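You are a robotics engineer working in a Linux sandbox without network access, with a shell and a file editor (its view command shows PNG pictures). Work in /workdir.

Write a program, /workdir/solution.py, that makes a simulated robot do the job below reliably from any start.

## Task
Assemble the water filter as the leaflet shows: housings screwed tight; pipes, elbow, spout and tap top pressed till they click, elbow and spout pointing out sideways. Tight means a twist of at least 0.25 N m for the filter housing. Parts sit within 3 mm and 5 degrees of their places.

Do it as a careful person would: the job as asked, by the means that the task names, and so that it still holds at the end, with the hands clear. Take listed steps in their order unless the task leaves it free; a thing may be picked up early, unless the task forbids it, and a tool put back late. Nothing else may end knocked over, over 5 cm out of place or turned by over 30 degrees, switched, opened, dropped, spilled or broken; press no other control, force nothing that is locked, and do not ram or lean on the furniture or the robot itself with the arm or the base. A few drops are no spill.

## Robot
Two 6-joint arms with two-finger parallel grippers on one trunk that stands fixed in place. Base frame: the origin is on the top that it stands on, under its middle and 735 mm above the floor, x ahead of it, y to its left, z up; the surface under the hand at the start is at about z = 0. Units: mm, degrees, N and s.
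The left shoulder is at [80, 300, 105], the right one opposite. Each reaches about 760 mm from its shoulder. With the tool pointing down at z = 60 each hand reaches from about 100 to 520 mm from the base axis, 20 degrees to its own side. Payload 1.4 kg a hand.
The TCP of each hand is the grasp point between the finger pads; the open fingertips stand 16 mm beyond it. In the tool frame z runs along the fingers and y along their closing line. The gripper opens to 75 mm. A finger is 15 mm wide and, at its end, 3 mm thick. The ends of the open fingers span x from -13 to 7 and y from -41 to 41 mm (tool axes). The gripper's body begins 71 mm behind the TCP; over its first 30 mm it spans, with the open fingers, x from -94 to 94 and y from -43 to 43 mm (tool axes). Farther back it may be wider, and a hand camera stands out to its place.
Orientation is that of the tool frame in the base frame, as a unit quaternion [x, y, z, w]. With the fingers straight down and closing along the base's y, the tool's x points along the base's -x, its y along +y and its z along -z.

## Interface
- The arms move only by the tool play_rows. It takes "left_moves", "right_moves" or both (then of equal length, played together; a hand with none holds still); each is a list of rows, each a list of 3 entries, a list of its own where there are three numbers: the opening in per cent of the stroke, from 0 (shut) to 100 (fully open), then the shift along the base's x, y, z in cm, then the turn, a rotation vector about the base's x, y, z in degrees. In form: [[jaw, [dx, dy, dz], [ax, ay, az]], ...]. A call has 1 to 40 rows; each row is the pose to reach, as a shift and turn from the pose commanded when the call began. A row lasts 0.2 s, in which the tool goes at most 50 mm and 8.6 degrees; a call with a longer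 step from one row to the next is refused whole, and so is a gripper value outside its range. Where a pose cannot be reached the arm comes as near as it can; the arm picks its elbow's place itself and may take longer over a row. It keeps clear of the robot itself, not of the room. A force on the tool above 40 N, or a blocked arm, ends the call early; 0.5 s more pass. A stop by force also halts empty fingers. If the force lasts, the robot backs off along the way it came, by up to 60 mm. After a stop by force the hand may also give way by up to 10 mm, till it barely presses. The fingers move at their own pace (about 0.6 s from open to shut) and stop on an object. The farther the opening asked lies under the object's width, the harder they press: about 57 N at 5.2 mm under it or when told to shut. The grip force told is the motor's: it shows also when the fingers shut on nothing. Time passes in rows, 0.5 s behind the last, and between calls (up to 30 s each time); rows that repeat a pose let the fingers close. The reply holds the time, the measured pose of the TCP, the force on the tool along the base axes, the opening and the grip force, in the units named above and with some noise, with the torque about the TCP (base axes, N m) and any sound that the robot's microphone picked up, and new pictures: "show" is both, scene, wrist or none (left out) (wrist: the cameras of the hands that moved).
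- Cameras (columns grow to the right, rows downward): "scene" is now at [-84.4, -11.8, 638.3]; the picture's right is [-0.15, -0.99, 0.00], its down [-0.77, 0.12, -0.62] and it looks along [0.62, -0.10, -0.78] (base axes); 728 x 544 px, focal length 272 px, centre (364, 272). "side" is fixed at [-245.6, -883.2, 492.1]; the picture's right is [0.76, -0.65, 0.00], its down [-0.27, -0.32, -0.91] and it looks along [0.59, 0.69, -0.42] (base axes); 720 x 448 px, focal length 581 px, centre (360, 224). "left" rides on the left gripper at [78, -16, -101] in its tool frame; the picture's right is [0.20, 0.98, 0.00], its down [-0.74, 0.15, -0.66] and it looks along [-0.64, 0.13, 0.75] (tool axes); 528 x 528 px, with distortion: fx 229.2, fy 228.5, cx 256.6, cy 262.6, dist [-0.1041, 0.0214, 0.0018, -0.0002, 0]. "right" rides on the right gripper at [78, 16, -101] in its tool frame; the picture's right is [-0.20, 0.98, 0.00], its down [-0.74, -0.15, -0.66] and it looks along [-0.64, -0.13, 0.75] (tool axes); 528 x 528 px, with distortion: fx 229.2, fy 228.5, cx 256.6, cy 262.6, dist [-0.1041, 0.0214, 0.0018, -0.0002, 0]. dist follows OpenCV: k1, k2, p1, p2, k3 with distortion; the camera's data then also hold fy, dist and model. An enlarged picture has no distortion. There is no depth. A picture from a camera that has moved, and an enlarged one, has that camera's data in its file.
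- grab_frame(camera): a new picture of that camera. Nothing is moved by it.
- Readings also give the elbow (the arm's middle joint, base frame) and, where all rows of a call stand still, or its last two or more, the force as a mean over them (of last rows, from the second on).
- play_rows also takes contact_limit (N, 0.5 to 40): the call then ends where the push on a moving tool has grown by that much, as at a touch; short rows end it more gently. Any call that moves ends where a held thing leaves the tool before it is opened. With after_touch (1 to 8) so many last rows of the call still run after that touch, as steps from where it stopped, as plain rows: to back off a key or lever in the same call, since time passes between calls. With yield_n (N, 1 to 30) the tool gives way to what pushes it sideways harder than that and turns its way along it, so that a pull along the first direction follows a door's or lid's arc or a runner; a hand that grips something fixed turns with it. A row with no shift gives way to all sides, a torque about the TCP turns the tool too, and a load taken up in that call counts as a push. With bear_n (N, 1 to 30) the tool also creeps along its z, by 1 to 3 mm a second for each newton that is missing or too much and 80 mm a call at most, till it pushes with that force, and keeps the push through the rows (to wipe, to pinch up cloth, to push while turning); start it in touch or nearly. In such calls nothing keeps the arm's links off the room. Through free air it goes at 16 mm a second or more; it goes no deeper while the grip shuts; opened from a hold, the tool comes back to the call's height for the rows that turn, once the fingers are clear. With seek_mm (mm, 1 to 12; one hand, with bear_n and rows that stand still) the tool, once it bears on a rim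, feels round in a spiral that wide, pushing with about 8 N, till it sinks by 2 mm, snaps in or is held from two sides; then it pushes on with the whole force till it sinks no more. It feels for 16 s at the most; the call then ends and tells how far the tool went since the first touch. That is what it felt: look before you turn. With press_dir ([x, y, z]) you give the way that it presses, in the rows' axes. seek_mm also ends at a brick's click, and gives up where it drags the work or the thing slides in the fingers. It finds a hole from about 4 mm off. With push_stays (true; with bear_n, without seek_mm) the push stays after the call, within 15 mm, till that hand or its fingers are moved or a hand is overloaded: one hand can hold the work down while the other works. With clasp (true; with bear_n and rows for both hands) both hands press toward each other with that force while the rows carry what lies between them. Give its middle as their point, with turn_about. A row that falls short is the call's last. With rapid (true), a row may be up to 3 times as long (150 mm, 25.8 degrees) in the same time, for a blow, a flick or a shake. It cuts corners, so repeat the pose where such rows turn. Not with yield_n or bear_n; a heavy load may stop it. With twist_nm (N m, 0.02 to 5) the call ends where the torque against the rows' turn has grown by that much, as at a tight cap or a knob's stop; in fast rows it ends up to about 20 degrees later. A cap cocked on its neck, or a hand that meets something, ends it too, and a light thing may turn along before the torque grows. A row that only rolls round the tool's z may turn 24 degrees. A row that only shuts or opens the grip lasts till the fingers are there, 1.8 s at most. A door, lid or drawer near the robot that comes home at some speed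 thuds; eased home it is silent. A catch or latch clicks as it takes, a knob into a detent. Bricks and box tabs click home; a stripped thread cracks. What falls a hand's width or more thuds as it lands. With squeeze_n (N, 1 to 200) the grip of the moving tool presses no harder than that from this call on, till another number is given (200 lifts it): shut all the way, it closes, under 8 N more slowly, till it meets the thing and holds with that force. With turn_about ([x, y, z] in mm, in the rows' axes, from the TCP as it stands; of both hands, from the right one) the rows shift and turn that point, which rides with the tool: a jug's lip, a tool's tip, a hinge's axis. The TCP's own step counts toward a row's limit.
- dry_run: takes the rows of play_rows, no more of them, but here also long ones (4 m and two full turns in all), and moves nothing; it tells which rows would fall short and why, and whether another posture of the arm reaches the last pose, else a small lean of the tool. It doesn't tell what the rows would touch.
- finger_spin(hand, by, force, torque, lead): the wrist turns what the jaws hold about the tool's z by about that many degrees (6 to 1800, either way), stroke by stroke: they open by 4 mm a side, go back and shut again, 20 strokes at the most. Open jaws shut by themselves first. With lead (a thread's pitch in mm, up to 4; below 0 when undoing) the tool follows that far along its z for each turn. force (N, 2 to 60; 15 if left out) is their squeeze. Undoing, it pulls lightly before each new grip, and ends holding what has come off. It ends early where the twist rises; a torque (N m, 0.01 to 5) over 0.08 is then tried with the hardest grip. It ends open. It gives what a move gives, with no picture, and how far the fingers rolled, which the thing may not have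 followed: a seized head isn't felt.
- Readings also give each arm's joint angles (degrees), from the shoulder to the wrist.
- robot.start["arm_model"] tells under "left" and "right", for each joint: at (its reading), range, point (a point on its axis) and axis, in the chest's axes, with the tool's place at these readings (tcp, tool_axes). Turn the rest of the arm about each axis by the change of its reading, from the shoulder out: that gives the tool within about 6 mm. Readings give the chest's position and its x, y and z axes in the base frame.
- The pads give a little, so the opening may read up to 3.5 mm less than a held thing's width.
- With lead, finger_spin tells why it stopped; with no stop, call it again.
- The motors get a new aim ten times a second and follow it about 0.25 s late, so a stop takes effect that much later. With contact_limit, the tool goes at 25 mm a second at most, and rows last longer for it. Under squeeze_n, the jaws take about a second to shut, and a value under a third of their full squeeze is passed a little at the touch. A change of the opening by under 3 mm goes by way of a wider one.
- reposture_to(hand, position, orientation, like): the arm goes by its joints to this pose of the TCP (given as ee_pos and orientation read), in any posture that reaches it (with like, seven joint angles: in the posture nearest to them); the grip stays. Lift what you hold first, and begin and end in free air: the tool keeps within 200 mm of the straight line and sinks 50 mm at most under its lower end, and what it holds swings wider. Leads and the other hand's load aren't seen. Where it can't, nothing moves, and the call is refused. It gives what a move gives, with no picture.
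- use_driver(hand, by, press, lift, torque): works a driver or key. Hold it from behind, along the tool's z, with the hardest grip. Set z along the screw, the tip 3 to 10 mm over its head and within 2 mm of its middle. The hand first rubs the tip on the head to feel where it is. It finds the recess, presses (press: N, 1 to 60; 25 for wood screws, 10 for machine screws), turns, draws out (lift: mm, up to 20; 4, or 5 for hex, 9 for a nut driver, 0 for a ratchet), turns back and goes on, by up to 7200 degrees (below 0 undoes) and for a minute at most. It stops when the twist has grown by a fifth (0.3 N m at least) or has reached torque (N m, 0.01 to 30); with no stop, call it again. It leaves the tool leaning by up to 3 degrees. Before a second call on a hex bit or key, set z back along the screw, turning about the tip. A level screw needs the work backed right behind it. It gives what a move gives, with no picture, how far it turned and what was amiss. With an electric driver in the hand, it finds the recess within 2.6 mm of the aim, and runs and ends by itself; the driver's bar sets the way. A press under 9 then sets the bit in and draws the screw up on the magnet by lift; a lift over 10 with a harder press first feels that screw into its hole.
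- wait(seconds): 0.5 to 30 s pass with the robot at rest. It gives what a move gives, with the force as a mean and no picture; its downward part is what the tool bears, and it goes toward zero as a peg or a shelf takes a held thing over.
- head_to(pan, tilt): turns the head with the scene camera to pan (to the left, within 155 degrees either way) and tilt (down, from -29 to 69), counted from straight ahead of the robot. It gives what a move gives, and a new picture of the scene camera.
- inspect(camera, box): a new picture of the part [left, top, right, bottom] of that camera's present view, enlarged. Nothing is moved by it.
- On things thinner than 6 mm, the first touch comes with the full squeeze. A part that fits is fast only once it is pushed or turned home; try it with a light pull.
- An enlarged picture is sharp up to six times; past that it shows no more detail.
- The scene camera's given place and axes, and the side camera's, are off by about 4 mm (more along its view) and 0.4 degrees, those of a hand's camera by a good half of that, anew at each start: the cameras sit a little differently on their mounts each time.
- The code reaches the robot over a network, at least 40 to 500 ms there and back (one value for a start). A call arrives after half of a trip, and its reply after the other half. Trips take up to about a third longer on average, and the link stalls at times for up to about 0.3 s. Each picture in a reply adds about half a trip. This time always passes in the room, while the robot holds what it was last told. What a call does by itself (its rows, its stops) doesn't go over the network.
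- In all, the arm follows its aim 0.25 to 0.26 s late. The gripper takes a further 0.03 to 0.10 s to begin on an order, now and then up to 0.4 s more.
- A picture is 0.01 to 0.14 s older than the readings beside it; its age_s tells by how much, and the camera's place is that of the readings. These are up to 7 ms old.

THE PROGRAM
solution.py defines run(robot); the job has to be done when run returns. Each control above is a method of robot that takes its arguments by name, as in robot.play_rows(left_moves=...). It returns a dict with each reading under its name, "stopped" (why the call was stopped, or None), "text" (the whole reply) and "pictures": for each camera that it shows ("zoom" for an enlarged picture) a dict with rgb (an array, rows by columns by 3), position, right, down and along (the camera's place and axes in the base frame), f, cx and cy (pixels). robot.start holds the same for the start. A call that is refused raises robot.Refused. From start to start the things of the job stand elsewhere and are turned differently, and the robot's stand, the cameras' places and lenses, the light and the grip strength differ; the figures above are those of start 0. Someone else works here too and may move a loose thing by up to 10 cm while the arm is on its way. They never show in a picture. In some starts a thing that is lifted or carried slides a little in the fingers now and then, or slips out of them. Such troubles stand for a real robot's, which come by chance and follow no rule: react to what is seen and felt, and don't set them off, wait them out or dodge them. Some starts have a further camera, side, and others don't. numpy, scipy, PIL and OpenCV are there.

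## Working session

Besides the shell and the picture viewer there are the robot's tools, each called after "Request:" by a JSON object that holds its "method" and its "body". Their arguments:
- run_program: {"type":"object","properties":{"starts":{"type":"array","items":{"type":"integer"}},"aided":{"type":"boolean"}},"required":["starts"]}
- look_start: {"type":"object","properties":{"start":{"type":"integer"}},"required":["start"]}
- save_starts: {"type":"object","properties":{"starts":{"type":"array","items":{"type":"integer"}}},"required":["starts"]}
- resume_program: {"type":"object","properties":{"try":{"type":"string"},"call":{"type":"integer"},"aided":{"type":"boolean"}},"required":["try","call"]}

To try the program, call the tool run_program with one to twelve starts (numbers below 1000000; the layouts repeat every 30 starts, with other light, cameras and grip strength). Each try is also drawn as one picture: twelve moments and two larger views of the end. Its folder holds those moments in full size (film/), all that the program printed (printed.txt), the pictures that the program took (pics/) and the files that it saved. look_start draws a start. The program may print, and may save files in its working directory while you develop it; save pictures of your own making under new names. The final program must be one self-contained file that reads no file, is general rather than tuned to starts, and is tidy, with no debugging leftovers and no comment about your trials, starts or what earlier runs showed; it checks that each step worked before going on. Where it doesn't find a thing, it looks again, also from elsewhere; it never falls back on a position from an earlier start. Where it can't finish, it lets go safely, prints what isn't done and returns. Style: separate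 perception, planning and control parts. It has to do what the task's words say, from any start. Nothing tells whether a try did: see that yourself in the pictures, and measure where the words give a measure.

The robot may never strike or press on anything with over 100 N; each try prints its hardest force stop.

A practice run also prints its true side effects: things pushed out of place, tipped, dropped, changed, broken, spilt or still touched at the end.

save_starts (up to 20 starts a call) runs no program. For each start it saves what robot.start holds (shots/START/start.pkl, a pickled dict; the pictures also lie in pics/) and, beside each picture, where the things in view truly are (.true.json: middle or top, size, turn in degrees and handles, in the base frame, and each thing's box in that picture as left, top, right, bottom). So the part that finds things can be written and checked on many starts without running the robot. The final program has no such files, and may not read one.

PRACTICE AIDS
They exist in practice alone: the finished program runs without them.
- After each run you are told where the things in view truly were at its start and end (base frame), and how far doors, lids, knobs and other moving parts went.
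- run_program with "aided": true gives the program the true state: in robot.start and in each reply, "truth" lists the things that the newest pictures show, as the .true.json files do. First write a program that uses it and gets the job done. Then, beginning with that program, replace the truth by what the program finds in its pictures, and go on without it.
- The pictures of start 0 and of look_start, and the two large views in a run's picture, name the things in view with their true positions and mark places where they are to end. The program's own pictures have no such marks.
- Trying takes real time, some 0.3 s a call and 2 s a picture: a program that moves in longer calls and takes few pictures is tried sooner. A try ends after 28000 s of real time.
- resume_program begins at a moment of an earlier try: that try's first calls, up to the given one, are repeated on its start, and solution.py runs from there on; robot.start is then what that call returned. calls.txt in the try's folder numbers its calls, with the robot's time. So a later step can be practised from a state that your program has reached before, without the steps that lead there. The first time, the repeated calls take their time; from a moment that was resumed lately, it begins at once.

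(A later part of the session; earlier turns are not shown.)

View /workdir/v/m.png

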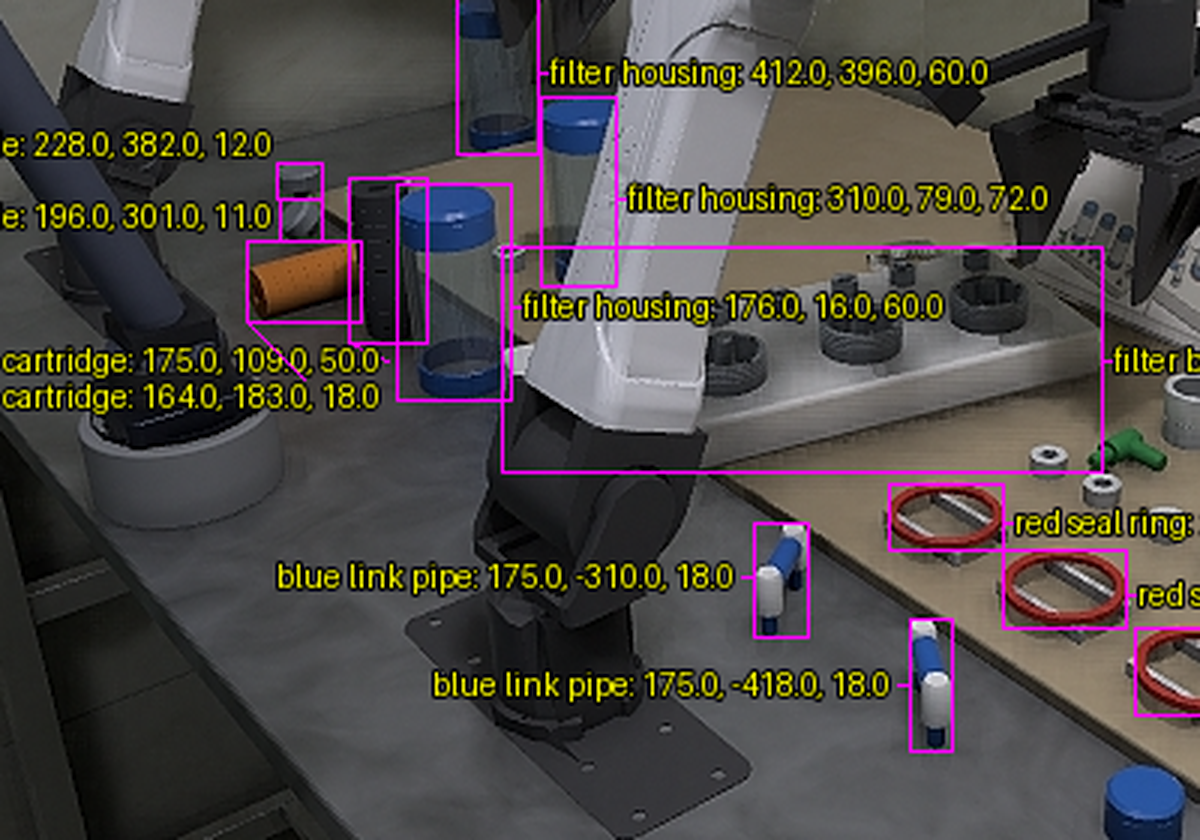

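```bash
cd /workdir; ls; wc -l src/*; cat src/s25_catalogue.py
```

```text
L
build.py
exp
mont.py
pics
runs
shots
solution.py
src
start0
v
      0 src/__pycache__
     55 src/devlog.py
    191 src/s10_geometry.py
    224 src/s20_shapes.py
    262 src/s25_catalogue.py
    307 src/s30_vision.py
    531 src/s40_finding.py
    129 src/s50_calibration.py
    516 src/s60_grasps.py
    129 src/s65_paths.py
    215 src/s70_arm.py
    337 src/s80_eyes.py
    530 src/s85_hands.py
    281 src/s90_job.py
   3707 total
from s20_shapes import *  #DEV

# ======================================================================================
# CATALOGUE: the parts, the base, the work board and the robot's own body.
# A part's frame has its origin at the bottom and z up, as it stands once it is fitted.
# ======================================================================================


def tipped(*degrees, axis=0):
    return [turn(axis, angle * DEG) for angle in degrees]


class Kind:
    """A sort of part.
    grips: (a, b, half width, closing direction or None for any) lines along which it may be pinched.
    rests: the ways it lies on a flat top. shaky: for each, what it costs to leave it so.
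    leans: further ways to look for it.
    entry: how far it slides into its place. hover: the height above its place from which it is lowered.
    drop: how far above its place it may be let go. finish: what makes it fast. pinned: it enters by a pin.
    play: how far it may lie aside in its place. sure: the share of its outline that a clear sighting shows.
    weight: in newtons, where it is enough to bend the arm."""

    def __init__(self, name, solids, colour, grips, rests, entry, drop, leans=(), twin=None, is_round=True,
                 hover=None, finish=None, body=None, sure=0.55, pinned=False, shaky=None, play=0.8, weight=0.0):
        self.name, self.shape, self.colour, self.grips, self.weight = name, Shape(solids), colour, grips, weight
        self.rests, self.leans, self.is_round, self.finish, self.sure = rests, list(leans), is_round, finish, sure
        self.entry, self.drop, self.hover, self.pinned = entry, drop, hover or entry + 13.0, pinned
        self.leeway, self.shaky, self.play = 0.0 if finish else drop - 3.0, shaky or [0.0] * len(rests), play
        self.twins = np.array([np.eye(4)] + ([] if twin is None else [twin]))
        self.body = Rods.of(body) if body else self.shape.rods
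        self.hull = thinned(self.shape.skin, np.clip(self.shape.reach / 5, 4.0, 10.0))
        self.corners = self.shape.skin[ConvexHull(self.shape.skin).vertices]

    def equals(self, steps):
        """Moves that leave the part looking the same."""
        spins = turn(2, np.arange(steps if self.is_round else 1) * 2 * math.pi / steps)
        return (self.twins[:, None] @ spins).reshape(-1, 4, 4)

    def apart(self, A, B):
        """The distance and the angle between two poses of the part."""
        best = []
        for twin in self.twins:
            C = A @ twin
            angle = angle_between(C[:3, 2], B[:3, 2]) if self.is_round else norm(difference(C, B)[3:])
            best.append((angle, norm(apply(C, self.shape.middle) - apply(B, self.shape.middle))))
        return min(best)[::-1]

    def levelled(self, T):
        """The pose turned about the part's middle to the nearest way of lying on a flat top."""
        up, ups = T[2, :3], (np.array(self.rests)[:, None] @ self.twins)[..., 2, :3].reshape(-1, 3)
        if self.is_round:
            ups = np.c_[np.outer(norm(ups[:, :2]), unit(up[:2] + 1e-9)), ups[:, 2]]
        nearest = ups[(ups @ up).argmax()]
        rotation = exp_rotation(unit(np.cross(nearest, up)) * angle_between(nearest, up))
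        return T @ pose(rotation, self.shape.middle - rotation @ self.shape.middle)


def end_for_end(length):
    return shift(z=length) @ turn(0, math.pi)


def cartridge_kind(name, tint):
    return Kind(name, [rod(0, 100, 18.05, tint, bore=6.1)], tint, [(30, 100, 18.0, None)], tipped(0, 90),
                entry=24.1, drop=3.0, twin=end_for_end(100.0), weight=0.7)


def spout_solids():
    arc = [(31.2 - 31.2 * math.cos(t), 0, 141 + 31.2 * math.sin(t)) for t in np.linspace(0, math.pi, 11)]
    bends = [(0, 0, 53)] + arc + [(62.4, 0, 126)]
    return ([rod(0, 14, 4.7, CHROME, rims=(1, 0)), rod(14, 45.3, 12.1, CHROME), rod(45.3, 53, 12.1, CHROME, 5.2, rims=(0, 0))]
            + [rod(a, b, 4.65, CHROME, rims=(0, b is bends[-1])) for a, b in zip(bends, bends[1:])])


def pipe_solids():
    solids = [rod((-14.5, 0, 26.4), (14.5, 0, 26.4), 6.0, BLUE, rims=(0, 0))]
    for x in (-20, 20):
        solids += [rod((x, 0, 0), (x, 0, 13.2), 3.85, BLUE, rims=(1, 0)), rod((x, 0, 13.2), (x, 0, 34.5), 6.5, NEUTRAL)]
    return solids


RING = Kind("seal ring", [rod(0, 4.6, 29.5, RED, bore=24.7)], RED, [(0, 4.6, 29.5, None)], tipped(0),
            entry=16.9, drop=9.0, leans=tipped(15, 30, 45, 60, 80), twin=end_for_end(4.6), sure=0.65)
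SEDIMENT = cartridge_kind("white sediment cartridge", WHITE)
CARBON = cartridge_kind("black carbon cartridge", BLACK)
RESIN = cartridge_kind("orange resin cartridge", ORANGE)
CARTRIDGES = (SEDIMENT, CARBON, RESIN)
GUIDE = Kind("top guide", [rod(0, 9.5, 5.4, NEUTRAL, rims=(1, 0)), rod(9.5, 19.8, 16.0, NEUTRAL),
                           rod(19.8, 23, 16.0, NEUTRAL, 13.0, rims=(0, 1))], NEUTRAL,
             [(9.5, 19.8, 16.0, None)], tipped(0, 41.5, 90, 180), entry=9.5, drop=5.2, pinned=True, play=2.0)
HOUSING = Kind("housing", [rod(0, 16, 27.6, BLUE, bore=25.4), rod(16, 96.7, 27.2, ANY, rims=(0, 0), clear=True),
                           rod(96.7, 116, 27.4, BLUE), rod(116, 119, 27.4, BLUE, 24.5, rims=(0, 1))], BLUE,
               [(40, 116, 27.4, None)], tipped(0, 90, 180), entry=13.2, drop=10.2, hover=122.0, finish="screw",
               body=[rod(0, 119, 27.6, BLUE)], sure=0.43, weight=0.7)
PIPE = Kind("link pipe", pipe_solids(), BLUE,
            [((-13, 0, 26.4), (13, 0, 26.4), 6.0, None), (13.2, 34.5, 26.5, EX)]
            + [((x - 3.5, 0, 17.25), (x + 3.5, 0, 17.25), 17.25, EZ) for x in (-20, 20)], tipped(0, 90, 180),
            entry=10.2, drop=5.0, leans=tipped(60, 120), twin=turn(2, math.pi), is_round=False, finish="click",
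            sure=0.5, pinned=True, shaky=(25.0, 0.0, 2.0))
ELBOW = Kind("elbow", [rod(0, 0.7, 3.2, GREEN, 3.87, rims=(1, 0)), rod(0.7, 13.9, 3.87, GREEN, rims=(SOFT, 0)),
                       rod(13.9, 36.4, 7.37, GREEN, rims=(1, SOFT)), rod(36.4, 38.0, 7.37, GREEN, 6.1, rims=(0, 1)),
                       rod((5, 0, 29), (25.6, 0, 29), 5.37, GREEN, rims=(0, SOFT)),
                       rod((25.6, 0, 29), (26.5, 0, 29), 5.37, GREEN, 4.5, rims=(0, 1))], GREEN,
             [(13.9, 36.6, 7.4, None), ((9.6, 0, 24.2), (9.6, 0, 33.8), 17.0, EX), (1.0, 11.3, 3.9, EX),
              ((11.3, 0, 29), (25.6, 0, 29), 5.35, EZ), ((-3.6, 0, 19), (3.6, 0, 19), 19.0, EZ)],
             [turn(0, side * 90 * DEG) @ turn(2, side * -4.4 * DEG) for side in (1, -1)] + tipped(180),
             entry=11.2, drop=5.0, leans=tipped(0, 55, -55) + tipped(-90, axis=1), is_round=False, finish="click",
             pinned=True, shaky=(0.0, 0.0, 6.0),
             body=[rod(0, 13.9, 3.9, GREEN), rod(13.9, 37.7, 7.4, GREEN), rod((5, 0, 29), (26.5, 0, 29), 5.35, GREEN)])
TRIM = Kind("trim ring", [rod(0, 11.5, 20.0, CHROME, bore=10.65)], CHROME, [(0, 11.5, 20.0, None)], tipped(0),
            entry=12.8, drop=6.0, leans=tipped(25, 50), twin=end_for_end(11.5), sure=0.52, play=1.5)
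SPOUT = Kind("spout", spout_solids(), CHROME, [(22, 45.3, 12.0, None), (55, 96, 4.7, None)], tipped(93, -93),
             entry=14.0, drop=5.0, is_round=False, finish="click", sure=0.42, pinned=True, weight=0.55)
SPOUT_STEM = Shape(spout_solids()[:4])
TAP = Kind("tap top", [rod(0, 20, 16.0, BLUE, bore=4.0, bores=(1, 0)), rod(20, 22, 16.0, BLUE, 14.0, rims=(0, 1))],
           BLUE, [(0, 20, 16.0, None)], tipped(0, 90, 180), entry=13.9, drop=6.0, leans=tipped(25), finish="click")
POINTERS = (ELBOW, SPOUT)

# The base's frame: origin in the middle of its top, x toward the spout.
NECKS = [(x, 27.0) for x in (-110.0, -25.0, 60.0)]
SOCKETS = [(x, -44.0) for x in (-140.0, -87.5, -47.5, -2.5, 37.5)]
BASE_HEIGHT = 36.7
BASE_BLOCK = Block.box((-165, -70, -BASE_HEIGHT), (165, 70, 0))


def upright(xy, height, radius, bore=0.0, foot=0.0, tint=NEUTRAL, rims=(1, 1)):
    return rod((*xy, foot), (*xy, height), radius, tint, bore=bore, rims=rims, bores=(0, 1))


def base_shape():
    solids = [upright(xy, 16.9, 23.75, 19.4) for xy in NECKS] + [upright(xy, 24.1, 5.42, rims=(0, 1)) for xy in NECKS]
    solids += [upright(xy, 9.6, 8.43, 4.3) for xy in SOCKETS] + [upright((135, 30), 12.8, 9.9, 5.33)]
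    solids += [upright((135, -40), 3.5, 11.0), upright((135, -40), 16.4, 3.6, foot=3.5, tint=ANY, rims=(0, 1))]
    lines = [((-158, s * 69.85, -2.9), (158, s * 69.85, -2.9), s * EY, EZ, NEUTRAL) for s in (1, -1)]
    lines += [((s * 164.7, -63, -2.9), (s * 164.7, 63, -2.9), s * EX, EZ, NEUTRAL) for s in (1, -1)]
    return Shape(solids, lines, [Block.box((-162, -67, -BASE_HEIGHT), (162, 67, -3.5))])


def box_rim(low, high, radius):
    """Rods along the twelve edges of a box."""
    corners = np.array(list(itertools.product(*zip(low, high))), float)
    return Rods.of([rod(a, b, radius, ANY) for a, b in itertools.combinations(corners, 2) if np.sum(a != b) == 1])


BASE = base_shape()
BASE_RIM = box_rim((-163, -68, 2 - BASE_HEIGHT), (163, 68, -2), 5.0)

# The leaflet's steps in their order: the kind of part and its place on the base.
STEPS = ([(RING, shift(*xy)) for xy in NECKS]
         + [(kind, shift(*xy)) for kind, xy in zip(CARTRIDGES, NECKS)]
         + [(GUIDE, shift(*xy, 90.5)) for xy in NECKS]
         + [(HOUSING, shift(*xy, 3.7)) for xy in NECKS]
         + [(PIPE, shift(x, -44.0, -0.6)) for x in (-67.5, 17.5)]
         + [(ELBOW, shift(-140.0, -44.0, -1.6) @ turn(2, math.pi)), (TRIM, shift(135.0, 30.0)),
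            (SPOUT, shift(135.0, 30.0, -1.2)), (TAP, shift(135.0, -40.0, 2.5))])

# Where a part may stand upright and loose: on the base, and in the holders of the board.
BASE_SOCKETS = {ELBOW: [shift(-140.0, -44.0, 1.0), shift(135.0, 30.0, -1.1)], SPOUT: [shift(135.0, 30.0, -1.2)]}
PIPE_HOLDERS = [(6.2, -214.9), (6.2, -254.9), (6.2, -299.9), (6.2, -339.9)]
ELBOW_HOLDER, SPOUT_HOLDER = (6.2, -404.9), (96.4, -240.0)
BOARD_SOCKETS = {ELBOW: [shift(*xy) for xy in PIPE_HOLDERS + [ELBOW_HOLDER]], SPOUT: [shift(*SPOUT_HOLDER, 1.5)],
                 PIPE: [shift(6.2, y) @ turn(2, math.pi / 2) for y in (-234.9, -319.9)]}
THREAD_PITCH, THREAD_TURNS = 3.0, 3.0

# The board's frame: origin on its top, x away from the robot. Holders, leaflet and walls are fixed to it.
BOARD_TOP = 12.0
BOARD_BLOCK = Block.box((-133.5, -449, -60), (371, 449, 0))
LEAFLET_BLOCK = Block([(x, y, z) for y in (-19, -443) for x, z in ((177, 0), (330, 264), (371, 264), (371, 0))])
HOLDERS = [[upright((-78.8, y), 12.3, 11.15, 6.1) for y in (225.1, 310.2, 395.2)],
           [upright(xy, 10.6, 9.9, 4.7) for xy in PIPE_HOLDERS] + [upright(ELBOW_HOLDER, 13.6, 9.9, 4.3)],
           [upright(SPOUT_HOLDER, 31.5, 17.0, 12.6)]]
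SOCKET_HOLDERS = Shape(HOLDERS[1] + HOLDERS[2])
RAILS = [rod((x, y - 31, 4.4), (x, y + 31, 4.4), 3.6, NEUTRAL) for x in (-95.5, -63.0) for y in (-225, -310, -395)]
BOARD = Shape(sum(HOLDERS, []), [((-133.3, -440, -1), (-133.3, 440, -1), -EX, EZ, ANY),
                                 ((371.4, 20, -1), (371.4, 440, -1), EX, EZ, ANY),
                                 ((-120, 449.1, -1), (360, 449.1, -1), EY, EZ, ANY),
                                 ((-120, -449.1, -1), (150, -449.1, -1), -EY, EZ, ANY),
                                 ((177.1, -20, 2), (177.1, -441, 2), -EZ, -EX, NEUTRAL)])
TABLE_HALF_WIDTH = 620.0


def rim_rods(corners, z, radius):
    return [rod((*a, z), (*b, z), radius, ANY) for a, b in zip(corners, corners[1:])]


# The edges of the board and of the table.
BOARD_RIM = Rods.of(rim_rods([(-133, -449), (-133, 449), (371, 449), (371, -449), (-133, -449)], -5.0, 6.0)
                    + rim_rods([(-250, 622), (371, 622), (371, 449)], -BOARD_TOP, 8.0)
                    + rim_rods([(371, -449), (371, -622), (-250, -622)], -BOARD_TOP, 8.0))
BOARD_SOLIDS = ([BOARD_BLOCK, LEAFLET_BLOCK, Rods.of(RAILS)] + [Rods.of(group) for group in HOLDERS]
                + [Block.box((372, -2000, -500), (900, 2000, 1500)),
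                   Block.box((-1500, TABLE_HALF_WIDTH + 5, -500), (900, 2000, 1500))])

# What stands still in the robot's frame: the table, the head's pole and the feet of the arms.
TABLE_BLOCK = Block.box((-2000, -2000, -500), (2000, 2000, 0))
ROBOT_SOLIDS = [Rods.of([rod((0, 0, 0), (0, 0, 40), 58, ANY), rod((0, 0, 0), (-90, 0, 700), 34, ANY)])]
for foot in ARM_FOOT.values():
    ROBOT_SOLIDS += [Block.box(foot + (-38, -105, -5), foot + (42, 105, 8)),
                     Rods.of([rod(foot, foot + (0, 0, 70), 46, ANY)])]

# The hand in the tool frame. A finger by its sections: z, the x of its back edge, its thickness.
FINGER_FRONT, FINGER_TIP, FULL_OPENING = 6.5, 16.0, 75.0
FINGER_SECTIONS = np.array([(16, -8, 3), (8, -13, 4.5), (0, -20, 6), (-10, -29, 8), (-23, -40, 12), (-42, -61, 18),
                            (-53, -96, 23), (-68, -96, 23)], float)


def finger_back(z):
    return np.interp(-z, -FINGER_SECTIONS[:, 0], FINGER_SECTIONS[:, 1])


def hand_spheres():
    """Rows of x, y, z, radius, the finger that the sphere moves with, and the gap to leave round it."""
    rows = []
    for z in (14.4, 10.5, 5.5, -1.5, -10.5, -22.0, -37.0, -56.0):
        r = np.interp(-z, -FINGER_SECTIONS[:, 0], FINGER_SECTIONS[:, 2]) / 2
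        back, front = finger_back(z) + r, FINGER_FRONT - r
        rows += [(x, side * r, z, r, side, np.interp(-z, (-10, 20, 56), (0.7, 2.0, 4.0))) for side in (1, -1)
                 for x in np.linspace(back, front, 2 + int((front - back) / max(5.0, 2.2 * r)))]
    rows += [(x, y, -75, 15, 0, 4) for x in (-80, -56, -32, -9) for y in (-29, 0, 29)]
    rows += [(-44, 0, z, 30, 0, 5) for z in (-105, -135, -165)] + [(-80, 0, -97, 17, 0, 5)]
    rows += [(x, 0, -116 + 0.1 * x, 11, 0, 4) for x in (-5, 15, 35, 55)] + [(78, 0, -104, 22, 0, 4)]
    return np.array(rows, float)


HAND = hand_spheres()
FINGERTIPS = HAND[:, 2] > 0.0
HAND_SAMPLE = (np.arange(len(HAND)) % 3 == 0) | (HAND[:, 2] < -90.0)
# The robot refuses to bring the hand's spheres nearer than this to its own body.
SELF_MARGINS = np.interp(-HAND[:, 2], (-15, 0, 22, 56, 75, 110), (2, 15, 21, 14, 27, 5))
CAMERA_SIDE = {"left": -16.0, "right": 16.0}
# Spheres that cover the arm: the link that they ride on, x, y, z, radius.
ARM = np.array([(1, 0, 0, z, 46) for z in (130, 195)] + [(1, 0, y, 264, 50) for y in (-28, 28)]
               + [(2, -55, 0, z, 42) for z in (15, 70, 130, 190)]
               + [(2, -60, y, 245, 36) for y in (-18, 18)] + [(3, 0, 0, 40, 36), (3, 0, 0, 74, 36), (3, -55, 0, 74, 34)], float)


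def hand_points(hand, opening):
    """The centres of the hand's spheres in the tool frame, for one opening or for several."""
    points = HAND[:, :3] + np.asarray(opening, float)[..., None, None] / 2 * HAND[:, 4:5] * EY
    points[..., 1] += CAMERA_SIDE[hand] * np.clip((HAND[:, 0] + 5) / 83, 0, 1) * (HAND[:, 2] < -100)
    return points


def arm_points(frames):
    return np.stack([apply(frames[int(row[0])], row[1:4]) for row in ARM], -2)


def arm_solid(hand, q):
    """A whole arm as rods; the last one stands for the fingers."""
    f = link_frames(hand, q)
    ends = [((0, 0, 0, 50), (0, 20, 0, 105), 46), ((1, 0, 0, -25), (1, 0, 0, 290), 46), ((2, -55, 0, -20), (2, -60, 0, 270), 42),
            ((3, 0, 0, 0), (3, -15, 0, 100), 46), ((6, -44, 0, -166), (6, -44, 0, -55), 62),
            ((6, -10, 0, -112), (6, 96, 0, -104), 34), ((6, -12, 0, -60), (6, -4, 0, 16), 52)]
    return Rods.of([rod(apply(f[a[0]], a[1:]), apply(f[b[0]], b[1:]), radius, ANY) for a, b, radius in ends])


@functools.lru_cache(maxsize=64)
def finger_screens(opening):
    """The two fingers as solids that hide things from the hand's camera, a little larger than they are."""
    front = [(x, y, z + 2.0 * (z > 15)) for z, back, thick in FINGER_SECTIONS[:6]
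             for x in (back - 2.0, FINGER_FRONT + 1.5) for y in (-0.8, thick + 2.0)]
    rear = [(x, y, z) for x in (-98, FINGER_FRONT + 1.5) for y in (-1, 25) for z in (-48, -70)]
    return [Block((np.array(corners) + (0, opening / 2, 0)) * (1, side, 1)) for side in (1, -1) for corners in (front, rear)]wc: src/__pycache__: Is a directory
```

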